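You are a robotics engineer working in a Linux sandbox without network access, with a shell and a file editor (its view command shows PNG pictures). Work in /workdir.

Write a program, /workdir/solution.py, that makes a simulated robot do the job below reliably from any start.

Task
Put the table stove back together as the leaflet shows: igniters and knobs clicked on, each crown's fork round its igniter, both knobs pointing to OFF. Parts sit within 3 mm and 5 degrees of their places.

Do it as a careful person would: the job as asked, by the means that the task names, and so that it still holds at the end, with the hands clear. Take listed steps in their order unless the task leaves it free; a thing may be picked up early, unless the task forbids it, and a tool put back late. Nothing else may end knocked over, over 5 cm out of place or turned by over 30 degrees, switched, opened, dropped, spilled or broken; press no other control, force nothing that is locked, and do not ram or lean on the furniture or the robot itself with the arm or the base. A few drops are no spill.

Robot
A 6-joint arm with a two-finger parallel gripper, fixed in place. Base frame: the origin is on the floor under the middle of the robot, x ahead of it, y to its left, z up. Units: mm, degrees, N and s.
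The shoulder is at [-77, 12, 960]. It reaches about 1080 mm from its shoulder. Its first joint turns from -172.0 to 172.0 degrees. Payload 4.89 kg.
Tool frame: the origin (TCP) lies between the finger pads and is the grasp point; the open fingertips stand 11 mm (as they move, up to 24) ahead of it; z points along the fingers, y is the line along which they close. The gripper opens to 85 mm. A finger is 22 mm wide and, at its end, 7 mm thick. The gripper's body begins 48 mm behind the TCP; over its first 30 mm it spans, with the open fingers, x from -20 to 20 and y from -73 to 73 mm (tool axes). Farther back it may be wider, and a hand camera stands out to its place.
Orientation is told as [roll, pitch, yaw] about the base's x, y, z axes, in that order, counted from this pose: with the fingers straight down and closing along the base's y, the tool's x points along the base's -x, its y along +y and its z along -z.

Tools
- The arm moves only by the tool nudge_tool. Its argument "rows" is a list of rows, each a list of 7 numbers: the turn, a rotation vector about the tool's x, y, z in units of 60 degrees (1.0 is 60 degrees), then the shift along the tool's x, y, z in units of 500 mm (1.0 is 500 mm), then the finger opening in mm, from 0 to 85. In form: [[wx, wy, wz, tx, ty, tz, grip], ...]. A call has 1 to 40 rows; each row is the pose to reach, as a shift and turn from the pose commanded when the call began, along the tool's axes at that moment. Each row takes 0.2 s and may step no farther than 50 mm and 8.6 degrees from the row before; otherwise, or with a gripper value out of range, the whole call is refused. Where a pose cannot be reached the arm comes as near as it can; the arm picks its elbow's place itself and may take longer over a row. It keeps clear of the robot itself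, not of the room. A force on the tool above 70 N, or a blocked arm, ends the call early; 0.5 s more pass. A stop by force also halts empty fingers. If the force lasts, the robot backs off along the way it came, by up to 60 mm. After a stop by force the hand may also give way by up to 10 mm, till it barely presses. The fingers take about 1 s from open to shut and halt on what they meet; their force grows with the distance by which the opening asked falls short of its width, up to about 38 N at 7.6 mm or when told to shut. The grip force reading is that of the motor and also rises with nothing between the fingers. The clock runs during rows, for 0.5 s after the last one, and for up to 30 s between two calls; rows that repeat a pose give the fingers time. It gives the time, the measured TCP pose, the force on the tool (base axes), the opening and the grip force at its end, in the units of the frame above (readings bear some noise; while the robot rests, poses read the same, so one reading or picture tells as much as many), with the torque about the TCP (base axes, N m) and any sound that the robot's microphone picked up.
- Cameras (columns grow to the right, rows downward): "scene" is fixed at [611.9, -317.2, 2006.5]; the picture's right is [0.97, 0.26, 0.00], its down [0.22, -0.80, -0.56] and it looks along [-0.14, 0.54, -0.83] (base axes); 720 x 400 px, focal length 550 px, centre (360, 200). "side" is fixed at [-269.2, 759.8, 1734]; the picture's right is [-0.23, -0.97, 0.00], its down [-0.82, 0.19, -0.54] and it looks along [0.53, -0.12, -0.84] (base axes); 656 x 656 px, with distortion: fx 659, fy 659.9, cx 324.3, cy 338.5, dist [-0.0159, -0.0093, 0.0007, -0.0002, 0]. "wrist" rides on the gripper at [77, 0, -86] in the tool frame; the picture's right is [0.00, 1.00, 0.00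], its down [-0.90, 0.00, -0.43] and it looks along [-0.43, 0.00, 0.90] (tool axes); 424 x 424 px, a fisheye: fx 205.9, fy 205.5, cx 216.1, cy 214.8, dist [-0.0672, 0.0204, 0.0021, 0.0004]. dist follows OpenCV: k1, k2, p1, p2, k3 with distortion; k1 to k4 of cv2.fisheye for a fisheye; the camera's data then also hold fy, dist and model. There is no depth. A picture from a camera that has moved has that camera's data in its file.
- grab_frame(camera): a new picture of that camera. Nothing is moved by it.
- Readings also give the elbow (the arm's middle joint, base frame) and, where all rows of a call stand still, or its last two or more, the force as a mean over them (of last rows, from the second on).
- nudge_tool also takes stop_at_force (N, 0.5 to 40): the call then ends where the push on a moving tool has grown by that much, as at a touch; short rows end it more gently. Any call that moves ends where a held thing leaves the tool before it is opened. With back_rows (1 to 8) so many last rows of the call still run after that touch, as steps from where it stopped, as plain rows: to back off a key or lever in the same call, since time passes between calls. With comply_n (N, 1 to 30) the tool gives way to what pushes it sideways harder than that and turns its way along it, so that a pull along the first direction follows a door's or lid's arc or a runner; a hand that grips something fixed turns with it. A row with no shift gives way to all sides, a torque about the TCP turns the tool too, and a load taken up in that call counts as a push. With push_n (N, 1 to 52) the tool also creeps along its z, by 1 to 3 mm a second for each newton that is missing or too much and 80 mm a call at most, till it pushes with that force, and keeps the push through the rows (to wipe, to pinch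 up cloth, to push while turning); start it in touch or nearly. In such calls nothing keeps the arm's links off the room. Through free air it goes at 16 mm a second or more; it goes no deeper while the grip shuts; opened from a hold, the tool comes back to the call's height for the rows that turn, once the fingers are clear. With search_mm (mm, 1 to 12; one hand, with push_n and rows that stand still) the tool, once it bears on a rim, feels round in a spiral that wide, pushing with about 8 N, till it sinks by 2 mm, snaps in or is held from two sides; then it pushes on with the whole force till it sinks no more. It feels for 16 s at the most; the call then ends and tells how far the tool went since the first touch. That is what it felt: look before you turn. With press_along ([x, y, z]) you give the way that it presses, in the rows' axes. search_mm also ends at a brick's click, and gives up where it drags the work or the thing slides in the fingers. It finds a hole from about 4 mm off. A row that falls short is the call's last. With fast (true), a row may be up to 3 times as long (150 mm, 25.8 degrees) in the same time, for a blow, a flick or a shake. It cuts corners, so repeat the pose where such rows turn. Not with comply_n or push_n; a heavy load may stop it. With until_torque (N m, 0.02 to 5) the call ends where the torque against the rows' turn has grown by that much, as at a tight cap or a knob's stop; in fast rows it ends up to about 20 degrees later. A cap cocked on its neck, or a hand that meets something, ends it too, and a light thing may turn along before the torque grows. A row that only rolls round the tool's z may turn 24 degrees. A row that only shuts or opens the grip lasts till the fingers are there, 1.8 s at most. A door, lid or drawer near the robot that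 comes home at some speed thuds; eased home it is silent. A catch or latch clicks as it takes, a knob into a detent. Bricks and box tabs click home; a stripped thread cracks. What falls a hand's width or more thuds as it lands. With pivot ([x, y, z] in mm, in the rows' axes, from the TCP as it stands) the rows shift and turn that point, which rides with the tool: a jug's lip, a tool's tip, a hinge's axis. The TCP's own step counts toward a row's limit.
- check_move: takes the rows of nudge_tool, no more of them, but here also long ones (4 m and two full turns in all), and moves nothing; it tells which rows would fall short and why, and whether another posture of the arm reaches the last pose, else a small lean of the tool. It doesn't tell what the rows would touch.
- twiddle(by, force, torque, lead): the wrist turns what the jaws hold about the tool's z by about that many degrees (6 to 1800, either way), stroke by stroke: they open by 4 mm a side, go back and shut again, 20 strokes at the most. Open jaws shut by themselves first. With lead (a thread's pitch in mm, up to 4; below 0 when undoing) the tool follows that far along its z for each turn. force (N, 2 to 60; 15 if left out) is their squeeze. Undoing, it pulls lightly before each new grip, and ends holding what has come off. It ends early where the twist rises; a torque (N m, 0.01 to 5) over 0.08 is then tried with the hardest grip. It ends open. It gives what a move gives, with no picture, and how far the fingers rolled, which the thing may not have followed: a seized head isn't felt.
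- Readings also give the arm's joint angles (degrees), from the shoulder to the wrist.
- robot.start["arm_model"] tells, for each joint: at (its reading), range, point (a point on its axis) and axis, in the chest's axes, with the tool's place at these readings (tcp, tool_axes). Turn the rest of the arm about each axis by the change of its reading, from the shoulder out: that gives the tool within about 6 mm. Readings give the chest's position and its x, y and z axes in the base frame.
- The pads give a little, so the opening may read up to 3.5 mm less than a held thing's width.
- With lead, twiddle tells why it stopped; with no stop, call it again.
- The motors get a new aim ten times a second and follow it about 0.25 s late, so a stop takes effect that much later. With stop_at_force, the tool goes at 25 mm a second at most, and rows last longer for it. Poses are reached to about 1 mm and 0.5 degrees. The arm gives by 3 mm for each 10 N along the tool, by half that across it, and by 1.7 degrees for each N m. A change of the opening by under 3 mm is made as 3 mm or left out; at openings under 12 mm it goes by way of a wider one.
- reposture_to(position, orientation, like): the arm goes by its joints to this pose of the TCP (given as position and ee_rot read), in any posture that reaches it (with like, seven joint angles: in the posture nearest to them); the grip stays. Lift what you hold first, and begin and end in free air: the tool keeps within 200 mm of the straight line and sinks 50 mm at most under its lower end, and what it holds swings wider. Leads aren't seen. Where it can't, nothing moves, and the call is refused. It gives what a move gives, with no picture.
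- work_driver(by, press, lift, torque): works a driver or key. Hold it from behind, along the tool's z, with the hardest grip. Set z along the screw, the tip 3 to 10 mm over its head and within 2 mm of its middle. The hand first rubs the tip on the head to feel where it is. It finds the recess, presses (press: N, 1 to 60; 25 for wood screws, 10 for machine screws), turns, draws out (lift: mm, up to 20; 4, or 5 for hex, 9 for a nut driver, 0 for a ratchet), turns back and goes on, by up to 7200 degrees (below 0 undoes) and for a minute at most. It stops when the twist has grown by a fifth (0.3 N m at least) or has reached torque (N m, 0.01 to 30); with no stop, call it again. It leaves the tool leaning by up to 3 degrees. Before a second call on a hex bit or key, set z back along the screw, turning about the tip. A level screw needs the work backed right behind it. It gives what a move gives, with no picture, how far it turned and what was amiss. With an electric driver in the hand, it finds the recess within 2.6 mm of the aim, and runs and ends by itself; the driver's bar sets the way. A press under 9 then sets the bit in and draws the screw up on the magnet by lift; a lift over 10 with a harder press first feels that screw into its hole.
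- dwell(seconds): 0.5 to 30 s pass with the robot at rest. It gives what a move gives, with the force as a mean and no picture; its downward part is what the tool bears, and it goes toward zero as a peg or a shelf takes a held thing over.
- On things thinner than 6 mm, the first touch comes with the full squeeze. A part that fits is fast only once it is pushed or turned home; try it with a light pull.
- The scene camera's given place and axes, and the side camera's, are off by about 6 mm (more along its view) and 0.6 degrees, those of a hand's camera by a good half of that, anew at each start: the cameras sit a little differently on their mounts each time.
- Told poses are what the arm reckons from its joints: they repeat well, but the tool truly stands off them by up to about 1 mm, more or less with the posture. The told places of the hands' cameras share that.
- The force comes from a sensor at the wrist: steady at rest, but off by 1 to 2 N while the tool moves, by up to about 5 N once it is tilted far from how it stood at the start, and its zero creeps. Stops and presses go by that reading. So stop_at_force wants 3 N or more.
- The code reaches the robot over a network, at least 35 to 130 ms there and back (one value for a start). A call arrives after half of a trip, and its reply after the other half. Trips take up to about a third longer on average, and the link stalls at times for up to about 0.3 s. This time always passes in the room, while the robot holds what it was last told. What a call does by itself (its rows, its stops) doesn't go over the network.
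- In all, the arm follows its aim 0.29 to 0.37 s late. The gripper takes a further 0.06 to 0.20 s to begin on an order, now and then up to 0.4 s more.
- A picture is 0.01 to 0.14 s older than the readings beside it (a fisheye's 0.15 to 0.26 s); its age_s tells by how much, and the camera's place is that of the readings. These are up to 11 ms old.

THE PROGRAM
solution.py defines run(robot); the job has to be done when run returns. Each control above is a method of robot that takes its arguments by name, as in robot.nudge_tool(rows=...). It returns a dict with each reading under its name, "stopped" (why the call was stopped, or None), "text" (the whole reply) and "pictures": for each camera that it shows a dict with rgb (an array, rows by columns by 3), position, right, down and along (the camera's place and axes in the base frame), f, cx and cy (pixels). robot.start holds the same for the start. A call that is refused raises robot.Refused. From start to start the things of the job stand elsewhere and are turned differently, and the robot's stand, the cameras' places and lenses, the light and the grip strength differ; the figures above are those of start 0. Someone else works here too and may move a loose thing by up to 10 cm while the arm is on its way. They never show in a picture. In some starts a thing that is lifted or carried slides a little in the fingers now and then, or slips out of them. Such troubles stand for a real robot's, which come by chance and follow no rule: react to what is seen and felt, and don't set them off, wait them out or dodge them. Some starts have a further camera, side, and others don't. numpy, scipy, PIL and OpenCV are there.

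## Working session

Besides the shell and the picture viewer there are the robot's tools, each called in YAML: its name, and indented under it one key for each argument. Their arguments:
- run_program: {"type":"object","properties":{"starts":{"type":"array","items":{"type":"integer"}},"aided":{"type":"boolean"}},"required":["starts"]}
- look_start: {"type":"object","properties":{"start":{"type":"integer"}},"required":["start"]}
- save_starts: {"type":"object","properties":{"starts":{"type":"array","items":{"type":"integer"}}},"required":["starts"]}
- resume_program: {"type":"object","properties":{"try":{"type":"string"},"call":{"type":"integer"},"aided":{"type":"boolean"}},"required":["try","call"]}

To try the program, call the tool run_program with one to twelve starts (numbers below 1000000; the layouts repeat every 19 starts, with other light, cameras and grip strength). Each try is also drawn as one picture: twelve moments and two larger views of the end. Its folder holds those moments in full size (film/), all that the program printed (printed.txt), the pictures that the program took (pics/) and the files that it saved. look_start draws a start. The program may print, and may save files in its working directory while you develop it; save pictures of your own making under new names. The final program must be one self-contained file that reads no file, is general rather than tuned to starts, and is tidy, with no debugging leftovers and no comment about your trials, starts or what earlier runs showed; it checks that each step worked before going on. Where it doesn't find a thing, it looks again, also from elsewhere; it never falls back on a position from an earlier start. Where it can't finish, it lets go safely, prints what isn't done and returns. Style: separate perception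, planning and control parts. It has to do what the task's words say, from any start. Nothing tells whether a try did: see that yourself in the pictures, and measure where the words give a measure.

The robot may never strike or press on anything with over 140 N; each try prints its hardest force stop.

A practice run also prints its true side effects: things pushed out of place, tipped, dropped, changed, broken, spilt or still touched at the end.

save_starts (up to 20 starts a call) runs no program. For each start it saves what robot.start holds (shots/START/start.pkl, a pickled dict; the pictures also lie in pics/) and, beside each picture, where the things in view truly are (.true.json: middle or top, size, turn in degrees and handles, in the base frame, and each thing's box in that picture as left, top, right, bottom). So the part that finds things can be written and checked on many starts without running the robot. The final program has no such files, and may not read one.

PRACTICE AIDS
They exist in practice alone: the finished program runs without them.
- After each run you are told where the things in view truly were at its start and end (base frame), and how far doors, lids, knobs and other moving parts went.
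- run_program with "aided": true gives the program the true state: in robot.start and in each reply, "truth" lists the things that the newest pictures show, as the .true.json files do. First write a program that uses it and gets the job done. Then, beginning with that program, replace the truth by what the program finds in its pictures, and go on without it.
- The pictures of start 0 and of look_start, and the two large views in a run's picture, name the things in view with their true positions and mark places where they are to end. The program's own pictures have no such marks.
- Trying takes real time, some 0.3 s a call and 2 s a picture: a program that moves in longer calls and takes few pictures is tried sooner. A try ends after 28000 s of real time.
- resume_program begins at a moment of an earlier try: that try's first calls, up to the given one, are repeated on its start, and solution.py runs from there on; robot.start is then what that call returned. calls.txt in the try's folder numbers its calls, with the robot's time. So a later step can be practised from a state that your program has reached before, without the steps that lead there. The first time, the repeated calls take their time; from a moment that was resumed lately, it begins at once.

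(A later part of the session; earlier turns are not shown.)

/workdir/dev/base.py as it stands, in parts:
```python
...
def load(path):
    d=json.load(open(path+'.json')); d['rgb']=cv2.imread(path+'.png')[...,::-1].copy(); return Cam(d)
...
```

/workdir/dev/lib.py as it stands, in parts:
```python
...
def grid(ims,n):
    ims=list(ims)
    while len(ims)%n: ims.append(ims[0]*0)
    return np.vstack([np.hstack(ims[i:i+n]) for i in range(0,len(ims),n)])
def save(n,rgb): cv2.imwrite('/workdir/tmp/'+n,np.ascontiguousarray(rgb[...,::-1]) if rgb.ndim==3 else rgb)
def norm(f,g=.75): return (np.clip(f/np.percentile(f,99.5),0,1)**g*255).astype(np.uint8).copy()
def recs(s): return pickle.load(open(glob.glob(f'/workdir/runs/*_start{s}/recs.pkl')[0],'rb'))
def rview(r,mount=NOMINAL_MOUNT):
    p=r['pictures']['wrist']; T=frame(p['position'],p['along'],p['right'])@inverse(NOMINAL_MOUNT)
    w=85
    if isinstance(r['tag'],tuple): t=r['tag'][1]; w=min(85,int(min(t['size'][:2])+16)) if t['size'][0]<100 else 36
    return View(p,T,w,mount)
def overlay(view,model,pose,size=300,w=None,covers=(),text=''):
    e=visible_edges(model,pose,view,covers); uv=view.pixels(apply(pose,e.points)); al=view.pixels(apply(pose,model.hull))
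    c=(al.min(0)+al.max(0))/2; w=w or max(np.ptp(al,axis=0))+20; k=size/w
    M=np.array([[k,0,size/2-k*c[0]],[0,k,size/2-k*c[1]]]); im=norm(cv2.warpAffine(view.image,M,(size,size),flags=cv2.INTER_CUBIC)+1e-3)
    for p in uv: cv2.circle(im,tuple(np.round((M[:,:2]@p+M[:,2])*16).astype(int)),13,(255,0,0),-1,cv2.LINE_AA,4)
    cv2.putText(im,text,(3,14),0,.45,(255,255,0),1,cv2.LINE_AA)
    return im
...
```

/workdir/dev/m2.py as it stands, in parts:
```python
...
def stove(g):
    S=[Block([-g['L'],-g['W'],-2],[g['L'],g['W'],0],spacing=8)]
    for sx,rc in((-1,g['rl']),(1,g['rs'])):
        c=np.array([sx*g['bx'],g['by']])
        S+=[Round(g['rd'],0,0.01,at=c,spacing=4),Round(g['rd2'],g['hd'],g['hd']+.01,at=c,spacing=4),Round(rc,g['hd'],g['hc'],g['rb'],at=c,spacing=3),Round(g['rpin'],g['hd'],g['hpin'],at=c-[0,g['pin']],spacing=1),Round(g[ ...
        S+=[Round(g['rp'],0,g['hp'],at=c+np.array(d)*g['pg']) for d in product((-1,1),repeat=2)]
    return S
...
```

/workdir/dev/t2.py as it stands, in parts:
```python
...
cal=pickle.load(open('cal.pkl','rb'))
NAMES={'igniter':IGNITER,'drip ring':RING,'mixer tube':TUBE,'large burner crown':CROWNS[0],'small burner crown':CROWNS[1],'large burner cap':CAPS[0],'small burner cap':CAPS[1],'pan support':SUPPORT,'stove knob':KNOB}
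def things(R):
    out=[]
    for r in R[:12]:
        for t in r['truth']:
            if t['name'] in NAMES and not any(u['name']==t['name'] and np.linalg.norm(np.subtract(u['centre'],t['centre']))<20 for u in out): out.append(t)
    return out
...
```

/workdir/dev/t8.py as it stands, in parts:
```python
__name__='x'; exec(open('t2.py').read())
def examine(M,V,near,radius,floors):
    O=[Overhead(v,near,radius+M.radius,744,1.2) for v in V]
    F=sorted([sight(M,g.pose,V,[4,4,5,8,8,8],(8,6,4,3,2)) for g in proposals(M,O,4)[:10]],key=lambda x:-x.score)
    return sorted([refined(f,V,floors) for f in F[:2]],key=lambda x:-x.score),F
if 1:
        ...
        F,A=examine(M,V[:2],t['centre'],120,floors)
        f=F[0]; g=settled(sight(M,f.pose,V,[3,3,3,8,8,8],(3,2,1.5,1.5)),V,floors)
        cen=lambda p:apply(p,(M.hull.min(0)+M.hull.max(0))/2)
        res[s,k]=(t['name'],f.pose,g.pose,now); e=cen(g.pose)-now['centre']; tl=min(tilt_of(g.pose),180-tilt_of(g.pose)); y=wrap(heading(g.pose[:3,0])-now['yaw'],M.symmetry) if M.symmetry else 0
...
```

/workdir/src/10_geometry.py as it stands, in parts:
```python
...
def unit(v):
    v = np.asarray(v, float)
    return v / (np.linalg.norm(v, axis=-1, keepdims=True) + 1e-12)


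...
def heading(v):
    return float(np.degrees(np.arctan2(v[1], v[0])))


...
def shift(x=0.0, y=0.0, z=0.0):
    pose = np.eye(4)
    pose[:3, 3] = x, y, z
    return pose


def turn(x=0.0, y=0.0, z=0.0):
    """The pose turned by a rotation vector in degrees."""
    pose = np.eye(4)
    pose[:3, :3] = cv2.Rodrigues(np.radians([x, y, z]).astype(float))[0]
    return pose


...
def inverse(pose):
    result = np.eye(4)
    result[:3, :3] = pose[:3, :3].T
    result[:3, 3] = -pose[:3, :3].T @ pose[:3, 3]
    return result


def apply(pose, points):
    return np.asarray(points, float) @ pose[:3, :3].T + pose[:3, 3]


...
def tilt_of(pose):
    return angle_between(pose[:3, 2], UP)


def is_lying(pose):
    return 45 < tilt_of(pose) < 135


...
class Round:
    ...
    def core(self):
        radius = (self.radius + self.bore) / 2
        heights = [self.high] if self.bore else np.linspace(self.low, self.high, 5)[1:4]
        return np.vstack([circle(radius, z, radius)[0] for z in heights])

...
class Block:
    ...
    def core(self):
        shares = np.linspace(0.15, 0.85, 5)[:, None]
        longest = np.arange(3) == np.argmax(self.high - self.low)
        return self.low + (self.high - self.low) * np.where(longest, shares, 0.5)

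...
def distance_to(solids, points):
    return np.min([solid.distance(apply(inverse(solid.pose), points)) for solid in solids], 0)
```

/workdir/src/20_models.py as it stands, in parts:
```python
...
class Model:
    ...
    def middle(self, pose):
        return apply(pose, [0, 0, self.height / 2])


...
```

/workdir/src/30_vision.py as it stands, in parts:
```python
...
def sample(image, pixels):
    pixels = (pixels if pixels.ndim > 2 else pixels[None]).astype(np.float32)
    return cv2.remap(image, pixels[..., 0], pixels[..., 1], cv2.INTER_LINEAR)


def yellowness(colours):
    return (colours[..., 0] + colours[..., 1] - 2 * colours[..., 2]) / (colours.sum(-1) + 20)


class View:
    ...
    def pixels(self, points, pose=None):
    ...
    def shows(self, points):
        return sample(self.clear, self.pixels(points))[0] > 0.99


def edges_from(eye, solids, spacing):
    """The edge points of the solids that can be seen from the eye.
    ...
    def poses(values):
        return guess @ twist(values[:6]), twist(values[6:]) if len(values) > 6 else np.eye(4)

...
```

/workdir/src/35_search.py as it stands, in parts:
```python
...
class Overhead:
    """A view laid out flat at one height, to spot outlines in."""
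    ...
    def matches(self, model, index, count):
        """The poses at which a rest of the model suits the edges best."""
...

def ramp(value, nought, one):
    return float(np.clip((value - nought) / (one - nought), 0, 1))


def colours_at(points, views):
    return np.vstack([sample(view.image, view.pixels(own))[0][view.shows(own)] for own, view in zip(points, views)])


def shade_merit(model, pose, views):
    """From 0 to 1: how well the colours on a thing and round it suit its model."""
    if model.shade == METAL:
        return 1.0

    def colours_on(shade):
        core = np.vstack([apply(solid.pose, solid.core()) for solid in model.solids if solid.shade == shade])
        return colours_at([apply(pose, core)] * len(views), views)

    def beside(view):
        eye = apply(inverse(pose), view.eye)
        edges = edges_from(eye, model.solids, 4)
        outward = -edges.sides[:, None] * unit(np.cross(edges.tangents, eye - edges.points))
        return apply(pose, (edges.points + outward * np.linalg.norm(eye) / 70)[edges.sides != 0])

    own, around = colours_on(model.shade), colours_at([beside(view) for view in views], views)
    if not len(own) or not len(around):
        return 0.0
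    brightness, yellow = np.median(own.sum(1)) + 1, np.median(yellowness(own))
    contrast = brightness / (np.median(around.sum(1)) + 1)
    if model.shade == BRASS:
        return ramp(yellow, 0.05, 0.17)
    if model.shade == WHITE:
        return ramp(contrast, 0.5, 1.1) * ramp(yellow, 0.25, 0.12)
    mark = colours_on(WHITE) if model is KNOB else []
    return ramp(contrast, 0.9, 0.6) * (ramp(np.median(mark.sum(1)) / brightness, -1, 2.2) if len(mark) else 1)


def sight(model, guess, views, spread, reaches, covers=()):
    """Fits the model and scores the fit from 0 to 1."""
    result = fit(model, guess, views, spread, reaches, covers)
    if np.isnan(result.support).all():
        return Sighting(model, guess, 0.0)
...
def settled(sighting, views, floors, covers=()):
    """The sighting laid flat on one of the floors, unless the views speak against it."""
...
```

```bash
cd /workdir/dev; cat > t10.py <<'E'
__name__='x'; exec(open('t2.py').read())
res=pickle.load(open('close.pkl','rb')); ims=[]
for s,k in eval(sys.argv[1]):
    R=recs(s); m,S=cal[s]; V=[rview(r,m) for r in R[k:k+3]]; M=NAMES[res[s,k][0]]; P=res[s,k][2]
    if np.linalg.norm(M.middle(P)-res[s,k][3]['centre'])>20: P=shift(*res[s,k][3]['centre'])@shift(z=-M.height/2)
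    ims+=[overlay(v,M,P,250,text=f'{s}/{k}',w=70 if M is IGNITER else 110) for v in V]
save('a.png',grid(ims,6))
E
python3 t10.py "[(19,12),(27,24),(31,15),(29,12),(34,21),(37,18)]"
```

```text
(no output)
```

View /workdir/tmp/a.png

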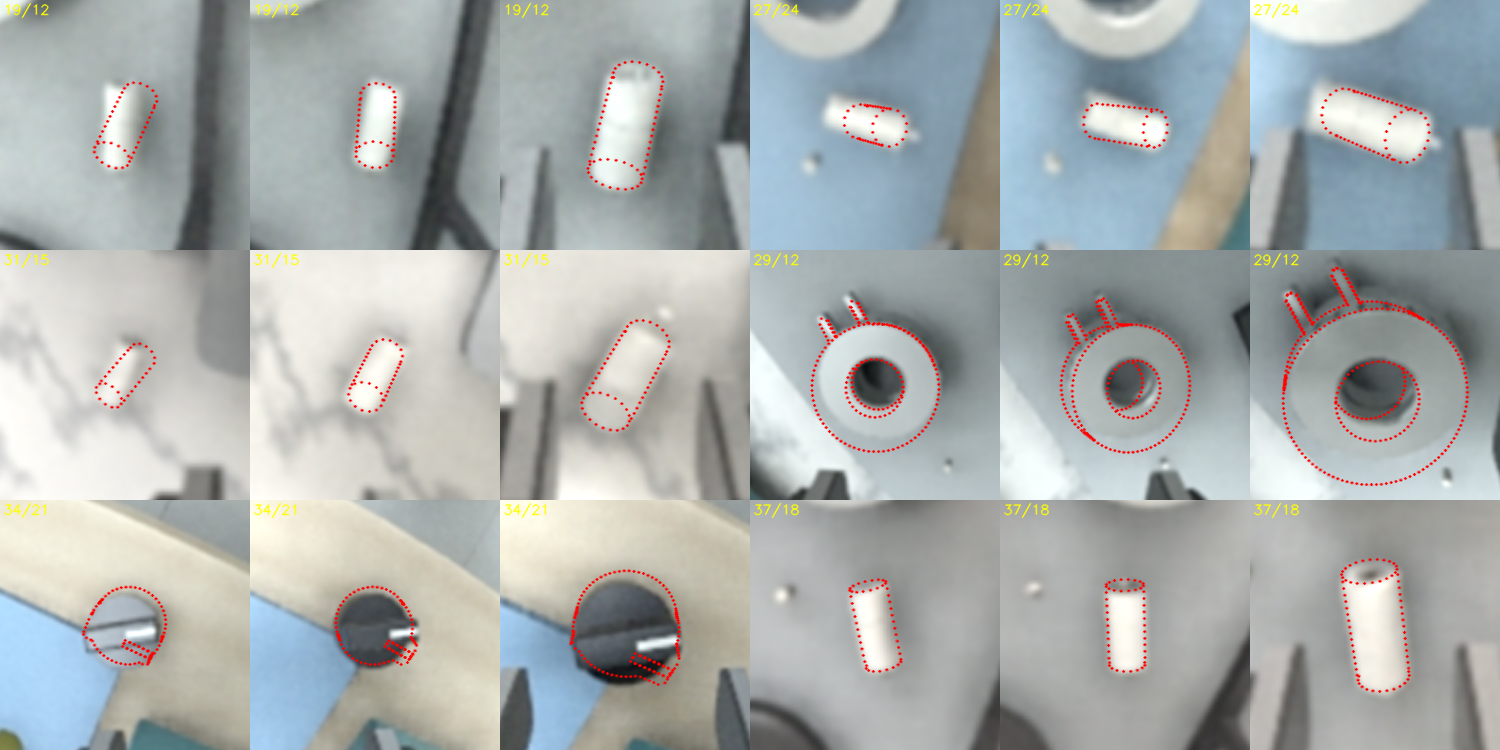

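```bash
cd /workdir; python3 - <<'E'
s=open('src/35_search.py').read()
s=s[:s.index('def ramp(')]
s+='''def ramp(value, nought, one):
    return float(np.clip((value - nought) / (one - nought), 0, 1))


def shade_merit(model, pose, view):
    """From 0 to 1: how well the colours on a thing and round it suit its model."""
    if model.shade == METAL:
        return 1.0

    def colours(points):
        points = apply(pose, points)
        return sample(view.image, view.pixels(points))[0][view.shows(points)]

    def colours_on(shade):
        return colours(np.vstack([apply(solid.pose, solid.core()) for solid in model.solids if solid.shade == shade]))

    eye = apply(inverse(pose), view.eye)
    edges = edges_from(eye, model.solids, 4)
    outward = -edges.sides[:, None] * unit(np.cross(edges.tangents, eye - edges.points))
    own = colours_on(model.shade)
    around = colours((edges.points + outward * np.linalg.norm(eye) / 70)[edges.sides != 0])
    if not len(own) or not len(around):
        return 0.0
    brightness, yellow = np.median(own.sum(1)) + 1, np.median(yellowness(own))
    contrast = brightness / (np.median(around.sum(1)) + 1)
    if model.shade == BRASS:
        return ramp(yellow, 0.05, 0.17)
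    if model.shade == WHITE:
        return ramp(contrast, 0.5, 1.1) * ramp(yellow, 0.25, 0.12)
    mark = colours_on(WHITE) if model is KNOB else []
    return ramp(contrast, 0.9, 0.6) * (ramp(np.median(mark.sum(1)) / brightness, -1, 2.2) if len(mark) else 1)


def sight(model, guess, views, spread, reaches, covers=()):
    """Fits the model and scores the fit from 0 to 1."""
    result = fit(model, guess, views, spread, reaches, covers)
    if np.isnan(result.support).all():
        return Sighting(model, guess, 0.0)
    edges = 0.6 * np.nanmean(result.support) + 0.4 * result.closure
    return Sighting(model, result.pose, edges * max(shade_merit(model, result.pose, view) for view in views))


def ranked(sightings):
    return sorted(sightings, key=lambda sighting: -sighting.score)


def middle_of(sighting):
    return sighting.model.middle(sighting.pose)


def apart(a, b):
    """The level distance between the middles of two sightings."""
    return float(np.linalg.norm((middle_of(a) - middle_of(b))[:2]))


def proposals(model, overheads, count):
    """Distinct guesses at the model's pose, the likeliest first."""
    distinct = []
    for guess in ranked(Sighting(model, pose, score) for overhead in overheads for index in range(len(model.rests))
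                        for score, pose in overhead.matches(model, index, count)):
        if not any(apart(guess, other) < 4 * overheads[0].cell and is_lying(guess.pose) == is_lying(other.pose)
                   for other in distinct):
            distinct.append(guess)
    return distinct


class Inspection:
    """Finds the pose of a resting part in close views; floors are the heights it may rest on."""

    def __init__(self, model, views, floors, covers=()):
        self.model, self.views, self.floors, self.covers = model, views, np.asarray(floors), covers

    def flat(self, pose, floor, reaches):
        middle, lies = self.model.middle(pose), is_lying(pose)
        guess = shift(*middle[:2], floor) @ turn(z=heading(pose[:3, 2 if lies else 0]))
        guess = guess @ self.model.rests[-1 if lies else 0].pose
        spread = [0.4, 3, 3, 8, 0.1, 0.1] if lies else [3, 3, 0.4, 0.1, 0.1, 8]
        return sight(self.model, guess, self.views, spread, reaches, self.covers)

    def free(self, pose, reaches):
        """Any pose; it scores less than a flat one, and less still if it could hardly rest so."""
        model, pose, score = sight(self.model, pose, self.views, [4, 4, 4, 8, 8, 8], reaches, self.covers)
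        if np.abs(apply(pose, model.hull)[:, 2].min() - self.floors).min() > 4:
            score *= 0.85
        if model.height > 2 * model.radius and 15 < tilt_of(pose) < 50:
            score *= 0.7
        return Sighting(model, pose, score - 0.06)

    def on_best_floor(self, pose, reaches):
        lowest = apply(pose, self.model.hull)[:, 2].min() - self.model.hull[:, 2].min()
        gaps = np.abs(self.floors - lowest)
        return ranked(self.flat(pose, floor, reaches) for floor in self.floors[gaps < gaps.min() + 9])[0]

    def turns(self, pose):
        return [pose @ turn(z=angle) for angle in range(0, 360 if self.model.symmetry == 360 else 1, 12)]

    def tilts(self, pose):
        middle = shift(z=self.model.height / 2)
        return [pose] + [pose @ middle @ turn(z=angle) @ turn(x=18) @ turn(z=-angle) @ inverse(middle)
                         for angle in range(0, 360, 60) if self.model.radius < 50]

    def polished(self, pose):
        return ranked([self.on_best_floor(pose, (3, 2, 1.5, 1.5)), self.free(pose, (3, 2, 1.5, 1.5))])[0]

    def refined(self, pose):
        floor = pose[2, 3] - is_lying(pose) * self.model.radius
        flat = ranked(self.flat(guess, floor, (3, 2)) for guess in self.turns(pose))[0]
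        tilted = ranked(self.free(guess, (6, 4, 3, 2)) for guess in self.tilts(flat.pose))[0]
        if tilted.score > flat.score - 0.06:
            tilted = ranked(self.free(guess, (3, 2)) for guess in self.turns(tilted.pose))[0]
        return ranked([self.polished(flat.pose), self.polished(tilted.pose)])[0]

    def best(self, guesses):
        rough = ranked(self.on_best_floor(pose, (8, 6, 4, 3, 2)) for pose in guesses)
        return ranked(self.refined(sighting.pose) for sighting in rough[:3])[0]
'''
open('src/35_search.py','w').write(s)
s=open('dev/t8.py').read()
i=s.index('def examine'); j=s.index('if 1:')
s=s[:i]+'''def examine(M,V,near,radius,floors):
    O=[Overhead(v,near,radius+M.radius,744,1.2) for v in V]; I=Inspection(M,V,floors); G=[g.pose for g in proposals(M,O,4)[:10]]
    return [I.best(G)],[I.on_best_floor(g,(8,6,4,3,2)) for g in G]
'''+s[j:]
s=s.replace("g=settled(sight(M,f.pose,V,[3,3,3,8,8,8],(3,2,1.5,1.5)),V,floors)","g=Inspection(M,V,floors).polished(f.pose)").replace("(M.hull.min(0)+M.hull.max(0))/2)","(M.hull.min(0)*[1,1,0]+M.hull.max(0))/2)")
open('dev/t8.py','w').write(s)
E
cd dev; python3 t8.py 2>&1 | cut -c1-170
```

```text
20 12 knob 20 [   4.45    3.49    3.43   -1.4  -164.34    0.34    0.3     0.22    0.36    3.83]
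20 18 small cap 5 [ 0.48  0.48 -1.18 -4.98  0.    0.85  0.78  0.1   0.29  1.43]
20 24 pan support 5 [ 1.33 -0.12  2.6   0.09 -0.45  0.79  0.79  0.    0.19  4.33]
23 24 small crown 0 [115.58 141.12   3.12   2.16  47.67   0.63   0.67   0.36   2.93   3.57]
26 12 drip ring 0 [ 0.62  2.03 -0.57  0.07  0.    0.44  0.46  0.14  0.71  2.17]
26 21 small cap 27 [ 2.21 -0.7  -1.37  0.06  0.    0.79  0.76  0.01  0.46  1.46]
26 24 igniter 90 [ 1.41  1.65  0.68 -0.    0.    0.6   0.71  0.26  1.56  1.51]
27 21 large cap 23 [-0.51  0.06 -2.22 -1.22  0.    0.74  0.69  0.08  0.28  1.57]
29 21 pan support 4 [ 0.3   0.11  2.42 -0.09  0.46  0.77  0.71  0.    0.84  5.66]
30 18 igniter 63 [-1.83  2.01 -0.53 -4.39  0.    0.6   0.62  0.15  0.29  1.1 ]
32 12 pan support 0 [-0.62  1.64  2.76  0.13 -0.    0.63  0.62  0.07  0.57  5.39]
32 24 pan support 0 [ 0.59  1.76  2.31  0.1  -0.52  0.78  0.73  0.    0.39  5.36]
35 24 pan support 4 [ 0.58 -0.6   1.97 -0.48  0.43  0.61  0.58  0.    1.42  4.13]
36 12 drip ring 0 [ 0.89  0.57 -2.16  0.06  0.    0.38  0.4   0.1   1.38  1.28]
37 18 igniter 90 [-0.82 -3.48  0.87 -0.    0.    0.5   0.57  0.15  0.16  1.36]
igniter 31 mean [ 0.03 -0.45  0.59 -0.15  0.  ] sd [1.29 1.68 0.7  0.77 0.  ] score 0.36 0.38 false 0.26 t 1.5
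mixer tube 7 mean [ 0.01 -0.27 -0.23  0.02  0.  ] sd [0.64 0.66 0.31 0.   0.  ] score 0.55 0.61 false 0.05 t 1.8
small cap 7 mean [ 0.43 -0.16 -1.35 -0.74  0.  ] sd [0.87 0.51 0.27 1.73 0.  ] score 0.79 0.73 false 0.24 t 1.5
pan support 9 mean [ 0.3   0.28  1.9  -0.03  0.03] sd [0.56 0.87 0.61 0.28 0.34] score 0.61 0.58 false 0.07 t 5.7
knob 16 mean [  0.3    0.11   0.92  -0.27 -10.18] sd [ 1.28  1.13  0.85  0.61 39.81] score 0.34 0.3 false 0.25 t 4.3
drip ring 9 mean [ 0.43  0.71 -0.96  0.05  0.  ] sd [0.64 0.92 0.48 0.02 0.  ] score 0.34 0.36 false 0.14 t 2.2
small crown 7 mean [16.72 19.8   0.78  0.32  6.89] sd [40.36 49.53  1.04  0.75 16.65] score 0.56 0.53 false 0.36 t 4.0
large cap 3 mean [-0.09 -0.58 -1.54 -0.39  0.  ] sd [1.01 0.5  0.48 0.58 0.  ] score 0.74 0.69 false 0.15 t 1.7
large crown 5 mean [ 0.1  -0.38  0.65  0.02  0.16] sd [0.43 0.47 0.3  0.01 0.17] score 0.49 0.47 false 0.23 t 4.2
```

```bash
cd /workdir/dev; sed -i 's/^    if np.linalg.norm(M.middle(P).*$//' t10.py; python3 t10.py "[(20,12),(23,24)]"
```

```text
(no output)
```

View /workdir/tmp/a.png

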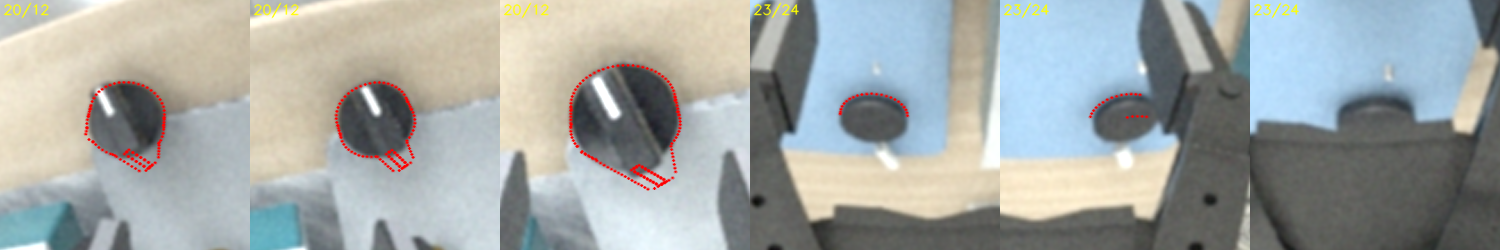

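```bash
cd /workdir; python3 - <<'E'
s=open('src/35_search.py').read()
s=s.replace('''    edges = 0.6 * np.nanmean(result.support) + 0.4 * result.closure
    return Sighting(model, result.pose, edges * max(shade_merit(model, result.pose, view) for view in views))
''','''    shown = np.array([view.shows(apply(result.pose, model.hull)).mean() for view in views])
    support = np.nansum(result.support * shown) / max(shown.sum(), 0.7)
    shade = max(shade_merit(model, result.pose, view) for view in views)
    return Sighting(model, result.pose, (0.6 * support + 0.4 * result.closure) * shade * ramp(shown.max(), 0.3, 0.7))
''')
i=s.index('    def refined(self'); j=s.index('    def best(self')
s=s[:i]+'''    def refined(self, pose):
        floor = pose[2, 3] - is_lying(pose) * self.model.radius
        flat = tilted = ranked(self.flat(guess, floor, (3, 2)) for guess in self.turns(pose))[0]
        for _ in range(2 if self.model.symmetry == 360 else 1):
            tilted = ranked(self.free(guess, (6, 4, 3, 2)) for guess in self.tilts(tilted.pose))[0]
            if tilted.score < flat.score - 0.06 and flat.score > 0.45:
                break
            tilted = ranked(self.free(guess, (4, 3, 2)) for guess in self.turns(tilted.pose))[0]
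        return ranked([self.polished(flat.pose), self.polished(tilted.pose)])[0]

'''+s[j:]
s+='''

def outside_stove(sighting, stove):
    return (np.abs(apply(inverse(stove), middle_of(sighting))[:2]) > STOVE_HALF).any()


def overlaps(sighting, others):
    """Whether a sighting lies where one of the others is."""
    return any(apart(sighting, other) < 0.8 * max(sighting.model.radius, other.model.radius) + 5
               and (sighting.model.radius > 20 or other.model.radius < 50
                    or distance_to(other.model.solids, apply(inverse(other.pose), [middle_of(sighting)]))[0] < 14)
               for other in others)


def spot_parts(wanted, views, stove, level, known):
    """Likely places of the wanted models in views from high above, with spare guesses.

    Things that are easily told come first, and the others aren't sought where these or the known lie.
    """
    overheads = [Overhead(view, view.eye, 1.05 * (view.eye[2] - level), level, 2.0) for view in views]
    on_stove = level > stove[2, 3] - 10
    taken, found = list(known), []
    for model in sorted(set(wanted), key=lambda model: -model.radius):
        sightings = []
        for guess in proposals(model, overheads, 10 if model is IGNITER else 3):
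            if outside_stove(guess, stove) == on_stove or overlaps(guess, taken) or len(sightings) > 40:
                continue
            near = sorted((view for view in views if view.shows([middle_of(guess)])[0]),
                          key=lambda view: np.linalg.norm(view.eye - middle_of(guess)))[:3]
            sighting = sight(model, guess.pose, near, [4, 4, 4, 7, 7, 7], (4, 3, 2, 1.5), [(STOVE, stove)])
            sightings.append(sighting._replace(score=(2 * sighting.score + guess.score) / 3))
        own = []
        for sighting in ranked(sightings):
            if sighting.score > 0.2 and not overlaps(sighting, own):
                own.append(sighting)
        taken += [sighting for sighting in own[:wanted.count(model)] if sighting.score > 0.4]
        found += own[:wanted.count(model) + 3]
    return found
'''
open('src/35_search.py','w').write(s)
E
cd dev; cat > t11.py <<'E'
__name__='x'; exec(open('t2.py').read())
W=[IGNITER,RING,TUBE,SUPPORT,KNOB]*2+CROWNS+CAPS; out={}
for s in range(19,38):
    R=recs(s); m,S=cal[s]; V=[rview(r,m) for r in [R[1]]+R[8:12]]; T=things(R); t0=time.time()
    F=spot_parts(W,V,S,S[2,3]-56,[]); line=[]; out[s]=F
    for name,M in NAMES.items():
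        own=[f for f in F if f.model is M]; ok=[any(t['name']==name and np.linalg.norm(middle_of(f)-t['centre'])<13 for t in T) for f in own]; n=W.count(M)
        tr=min([f.score for f,o in zip(own,ok) if o]+[1]); fa=max([f.score for f,o in zip(own,ok) if not o]+[0])
        if sum(ok[:n])<n or tr-fa<.1 or tr<.4: line.append(name+':'+' '.join(f"{'T' if o else 'f'}{f.score:.2f}" for f,o in zip(own,ok)))
    print(s,len(T),round(time.time()-t0),' | '.join(line))
pickle.dump({s:[(f.model.name,f.pose,f.score) for f in F] for s,F in out.items()},open('survey.pkl','wb'))
E
(python3 t8.py 2>&1 | tail -9 | cut -c1-170) & python3 t11.py > ../tmp/o.txt 2>&1; wait; cat ../tmp/o.txt
```

```text
igniter 31 mean [ 0.03 -0.45  0.6  -0.11  0.  ] sd [1.29 1.68 0.7  0.81 0.  ] score 0.36 0.38 false 0.26 t 1.5
mixer tube 7 mean [ 0.01 -0.27 -0.23  0.02  0.  ] sd [0.64 0.66 0.31 0.   0.  ] score 0.55 0.6 false 0.05 t 1.7
small cap 7 mean [ 0.45 -0.17 -1.35 -0.13  0.  ] sd [0.87 0.5  0.27 0.22 0.  ] score 0.79 0.72 false 0.26 t 1.7
pan support 9 mean [ 0.3   0.28  1.9  -0.03  0.03] sd [0.56 0.87 0.61 0.28 0.34] score 0.61 0.58 false 0.07 t 5.7
knob 16 mean [ 0.21  0.15  0.92 -0.36 10.96] sd [ 1.03  1.27  0.82  0.83 42.07] score 0.38 0.32 false 0.23 t 7.4
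drip ring 9 mean [ 0.43  0.71 -0.96  0.05  0.  ] sd [0.64 0.92 0.48 0.02 0.  ] score 0.34 0.36 false 0.14 t 2.2
small crown 7 mean [ 0.18 -0.31  0.39  0.02  0.05] sd [0.55 0.59 0.41 0.01 0.37] score 0.51 0.49 false 0.24 t 6.9
large cap 3 mean [-0.09 -0.58 -1.54 -0.39  0.  ] sd [1.01 0.5  0.48 0.58 0.  ] score 0.74 0.69 false 0.15 t 1.6
large crown 5 mean [ 0.1  -0.38  0.65  0.02  0.15] sd [0.43 0.47 0.3  0.01 0.17] score 0.49 0.47 false 0.21 t 7.0
19 14 8 igniter:T0.69 T0.49 f0.46 f0.42 f0.41
20 14 8 
21 14 10 igniter:T0.59 T0.51 f0.44 f0.44 f0.41
22 14 10 
23 14 10 igniter:T0.60 f0.50 T0.47 f0.42 f0.41
24 14 8 igniter:T0.63 T0.57 f0.54 f0.49 f0.45
25 14 9 igniter:T0.67 T0.56 f0.47 f0.46 f0.43
26 14 9 igniter:T0.65 T0.57 f0.50 f0.45 f0.44
27 14 10 igniter:T0.63 T0.56 f0.46 f0.43 f0.41
28 14 10 
29 14 10 igniter:T0.73 T0.58 f0.48 f0.44 f0.43
30 14 10 igniter:T0.65 T0.47 f0.46 f0.45 f0.42
31 14 10 igniter:T0.62 f0.50 f0.49 T0.45 f0.43
32 14 9 igniter:T0.66 T0.45 f0.41 f0.40 f0.39
33 14 8 igniter:T0.57 T0.56 T0.49 f0.42 f0.40
34 14 9 
35 14 10 igniter:T0.66 T0.64 f0.45 T0.43 f0.42
36 14 8 igniter:T0.55 T0.53 f0.44 f0.43 f0.42
37 14 9 
```

```bash
cd /workdir; python3 - <<'E'
s=open('src/35_search.py').read()
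i=s.index('    def refined(self'); j=s.index('def outside_stove')
s=s[:i]+'''    def best(self, guesses):
        """The best sighting that can be reached from any of the guessed poses."""
        rough = ranked(self.on_best_floor(pose, (8, 6, 4, 3, 2)) for pose in guesses)[:3]
        flat = ranked(self.on_best_floor(pose, (3, 2)) for sighting in rough for pose in self.turns(sighting.pose, 15))
        starts = [flat[0].pose] + [sighting.pose for sighting in rough if apart(sighting, flat[0]) > 8]
        tilted = ranked(self.free(guess, (6, 4, 3)) for start in starts
                        for pose in self.turns(start, 24 if start is starts[0] else 90) for guess in self.tilts(pose))
        return ranked(self.polished(sighting.pose) for sighting in flat[:2] + tilted[:4])[0]


'''+s[j:]
s=s.replace('''    def turns(self, pose):
        return [pose @ turn(z=angle) for angle in range(0, 360 if self.model.symmetry == 360 else 1, 12)]''','''    def turns(self, pose, step):
        return [pose @ turn(z=angle) for angle in range(0, 360 if self.model.symmetry == 360 else 1, step)]''')
s=s.replace("self.free(pose, (3, 2, 1.5, 1.5))])[0]","self.free(pose, (4, 3, 2, 1.5))])[0]")
open('src/35_search.py','w').write(s)
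E
cd dev; python3 t8.py 2>&1 | grep -v "pan support [0-9] \[" | cut -c1-170
```

```text
26 12 drip ring 0 [ 0.62  2.02 -0.56  0.07  0.    0.44  0.46  0.14  0.73  1.96]
26 21 small cap 27 [ 2.19 -0.69 -1.36 -0.22  0.    0.79  0.77  0.01  0.54  1.12]
26 24 igniter 90 [ 1.42  1.65  0.68 -0.    0.    0.6   0.7   0.26  1.83  1.35]
27 21 large cap 23 [-0.51  0.06 -2.23 -1.22  0.    0.74  0.69  0.08  0.28  1.05]
30 18 igniter 63 [  1.19  -3.08  10.72 -54.21   0.     0.4    0.25   0.15   3.27   1.23]
36 12 drip ring 0 [ 0.89  0.57 -2.16  0.06  0.    0.38  0.4   0.1   1.38  1.69]
37 18 igniter 90 [-0.82 -3.48  0.87 -0.    0.    0.5   0.57  0.15  0.17  1.33]
igniter 31 mean [ 0.13 -0.61  0.96 -1.74  0.  ] sd [1.26 1.68 1.9  9.58 0.  ] score 0.36 0.25 false 0.26 t 1.5
mixer tube 7 mean [ 0.01 -0.26 -0.23  0.02  0.  ] sd [0.65 0.66 0.32 0.   0.  ] score 0.55 0.6 false 0.05 t 1.5
small cap 7 mean [ 0.45 -0.17 -1.34 -0.17  0.  ] sd [0.86 0.5  0.25 0.24 0.  ] score 0.79 0.72 false 0.26 t 1.6
pan support 9 mean [ 0.3   0.28  1.9  -0.04  0.03] sd [0.56 0.87 0.61 0.28 0.34] score 0.61 0.58 false 0.07 t 5.3
knob 16 mean [ 0.07 -0.07  0.78 -0.17  0.12] sd [0.72 0.73 0.56 0.53 0.53] score 0.69 0.62 false 0.23 t 6.3
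drip ring 9 mean [ 0.43  0.71 -0.96  0.05  0.  ] sd [0.64 0.92 0.48 0.02 0.  ] score 0.34 0.36 false 0.14 t 2.0
small crown 7 mean [ 0.18 -0.31  0.39  0.02  0.05] sd [0.55 0.59 0.41 0.01 0.37] score 0.51 0.49 false 0.24 t 6.2
large cap 3 mean [-0.09 -0.59 -1.53 -0.39  0.  ] sd [1.01 0.51 0.49 0.58 0.  ] score 0.74 0.69 false 0.15 t 1.2
large crown 5 mean [ 0.1  -0.38  0.64  0.02  0.16] sd [0.43 0.47 0.3  0.01 0.17] score 0.49 0.47 false 0.21 t 6.3
```

```bash
cd /workdir; python3 - <<'E'
s=open('src/35_search.py').read()
i=s.index('def proposals('); j=s.index('class Inspection')
s=s[:i]+'''def distinct(sightings, distance):
    """The sightings from the best down, without those that repeat a better one."""
    kept = []
    for sighting in ranked(sightings):
        if not any(apart(sighting, other) < distance and is_lying(sighting.pose) == is_lying(other.pose)
                   for other in kept):
            kept.append(sighting)
    return kept


def proposals(model, overheads, count):
    return distinct((Sighting(model, pose, score) for overhead in overheads for index in range(len(model.rests))
                     for score, pose in overhead.matches(model, index, count)), 4 * overheads[0].cell)


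'''+s[j:]
i=s.index('    def best(self'); j=s.index('def outside_stove')
s=s[:i]+'''    def best(self, guesses):
        """The best sighting that can be reached from any of the guessed poses."""
        rough = distinct((self.on_best_floor(pose, (8, 6, 4, 3, 2)) for pose in guesses), 4)[:4]
        flat = distinct((self.on_best_floor(pose, (3, 2)) for sighting in rough
                         for pose in self.turns(sighting.pose, 15)), 4)
        tilted = ranked(self.free(guess, (6, 4, 3)) for sighting in flat
                        for pose in self.turns(sighting.pose, 24 if sighting is flat[0] else 120)
                        for guess in self.tilts(pose))
        return ranked(self.polished(sighting.pose) for sighting in flat[:2] + tilted[:4])[0]


'''+s[j:]
open('src/35_search.py','w').write(s)
E
cd dev; (python3 t8.py 2>&1 | grep -v "pan support [0-9] \[" | cut -c1-170 > ../tmp/o.txt) &
cat > t12.py <<'E'
__name__='x'; exec(open('t2.py').read())
ims=[]
for s in range(19,38):
    R=recs(s); m,S=cal[s]; v=rview(R[2],m); x,y=np.meshgrid(np.arange(-210,210,1.4),np.arange(130,-130,-1.4))
    v=rview(R[1],m); ims.append(norm(sample(v.image,v.pixels(apply(S,np.dstack([x,y,0*x]))))+1e-3))
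save('a.png',grid(ims,5))
E
python3 t12.py; wait; cat ../tmp/o.txt
```

```text
26 12 drip ring 0 [ 0.62  2.02 -0.56  0.07  0.    0.44  0.46  0.14  0.73  1.96]
26 21 small cap 27 [ 2.19 -0.69 -1.36 -0.24  0.    0.79  0.77  0.01  0.54  1.07]
26 24 igniter 90 [ 1.42  1.65  0.68 -0.    0.    0.6   0.7   0.26  1.83  1.15]
27 21 large cap 23 [-0.51  0.06 -2.23 -1.22  0.    0.74  0.69  0.08  0.28  1.58]
30 18 igniter 63 [-1.83  2.   -0.52 -4.39  0.    0.6   0.62  0.15  0.25  1.39]
36 12 drip ring 0 [ 0.89  0.57 -2.16  0.06  0.    0.38  0.4   0.1   1.38  1.77]
37 18 igniter 90 [-0.82 -3.48  0.87 -0.    0.    0.5   0.57  0.15  0.16  1.42]
igniter 31 mean [ 0.03 -0.45  0.59 -0.14  0.  ] sd [1.29 1.68 0.7  0.78 0.  ] score 0.36 0.38 false 0.26 t 1.5
mixer tube 7 mean [ 0.01 -0.26 -0.23  0.02  0.  ] sd [0.65 0.66 0.32 0.   0.  ] score 0.55 0.6 false 0.05 t 1.9
small cap 7 mean [ 0.45 -0.17 -1.34 -0.17  0.  ] sd [0.86 0.5  0.25 0.25 0.  ] score 0.79 0.72 false 0.26 t 1.7
pan support 9 mean [ 0.3   0.28  1.9  -0.04  0.03] sd [0.56 0.87 0.61 0.28 0.34] score 0.61 0.58 false 0.07 t 5.9
knob 16 mean [ 0.07 -0.07  0.78 -0.17  0.13] sd [0.72 0.73 0.56 0.53 0.53] score 0.69 0.62 false 0.23 t 8.4
drip ring 9 mean [ 0.43  0.71 -0.96  0.05  0.  ] sd [0.64 0.92 0.48 0.02 0.  ] score 0.34 0.36 false 0.14 t 2.2
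small crown 7 mean [ 0.18 -0.31  0.39  0.02  0.05] sd [0.55 0.59 0.41 0.01 0.37] score 0.51 0.49 false 0.24 t 6.8
large cap 3 mean [-0.09 -0.59 -1.53 -0.39  0.  ] sd [1.01 0.51 0.49 0.58 0.  ] score 0.74 0.69 false 0.15 t 1.6
large crown 5 mean [ 0.1  -0.38  0.64  0.02  0.16] sd [0.43 0.47 0.3  0.01 0.17] score 0.49 0.47 false 0.21 t 6.8
```

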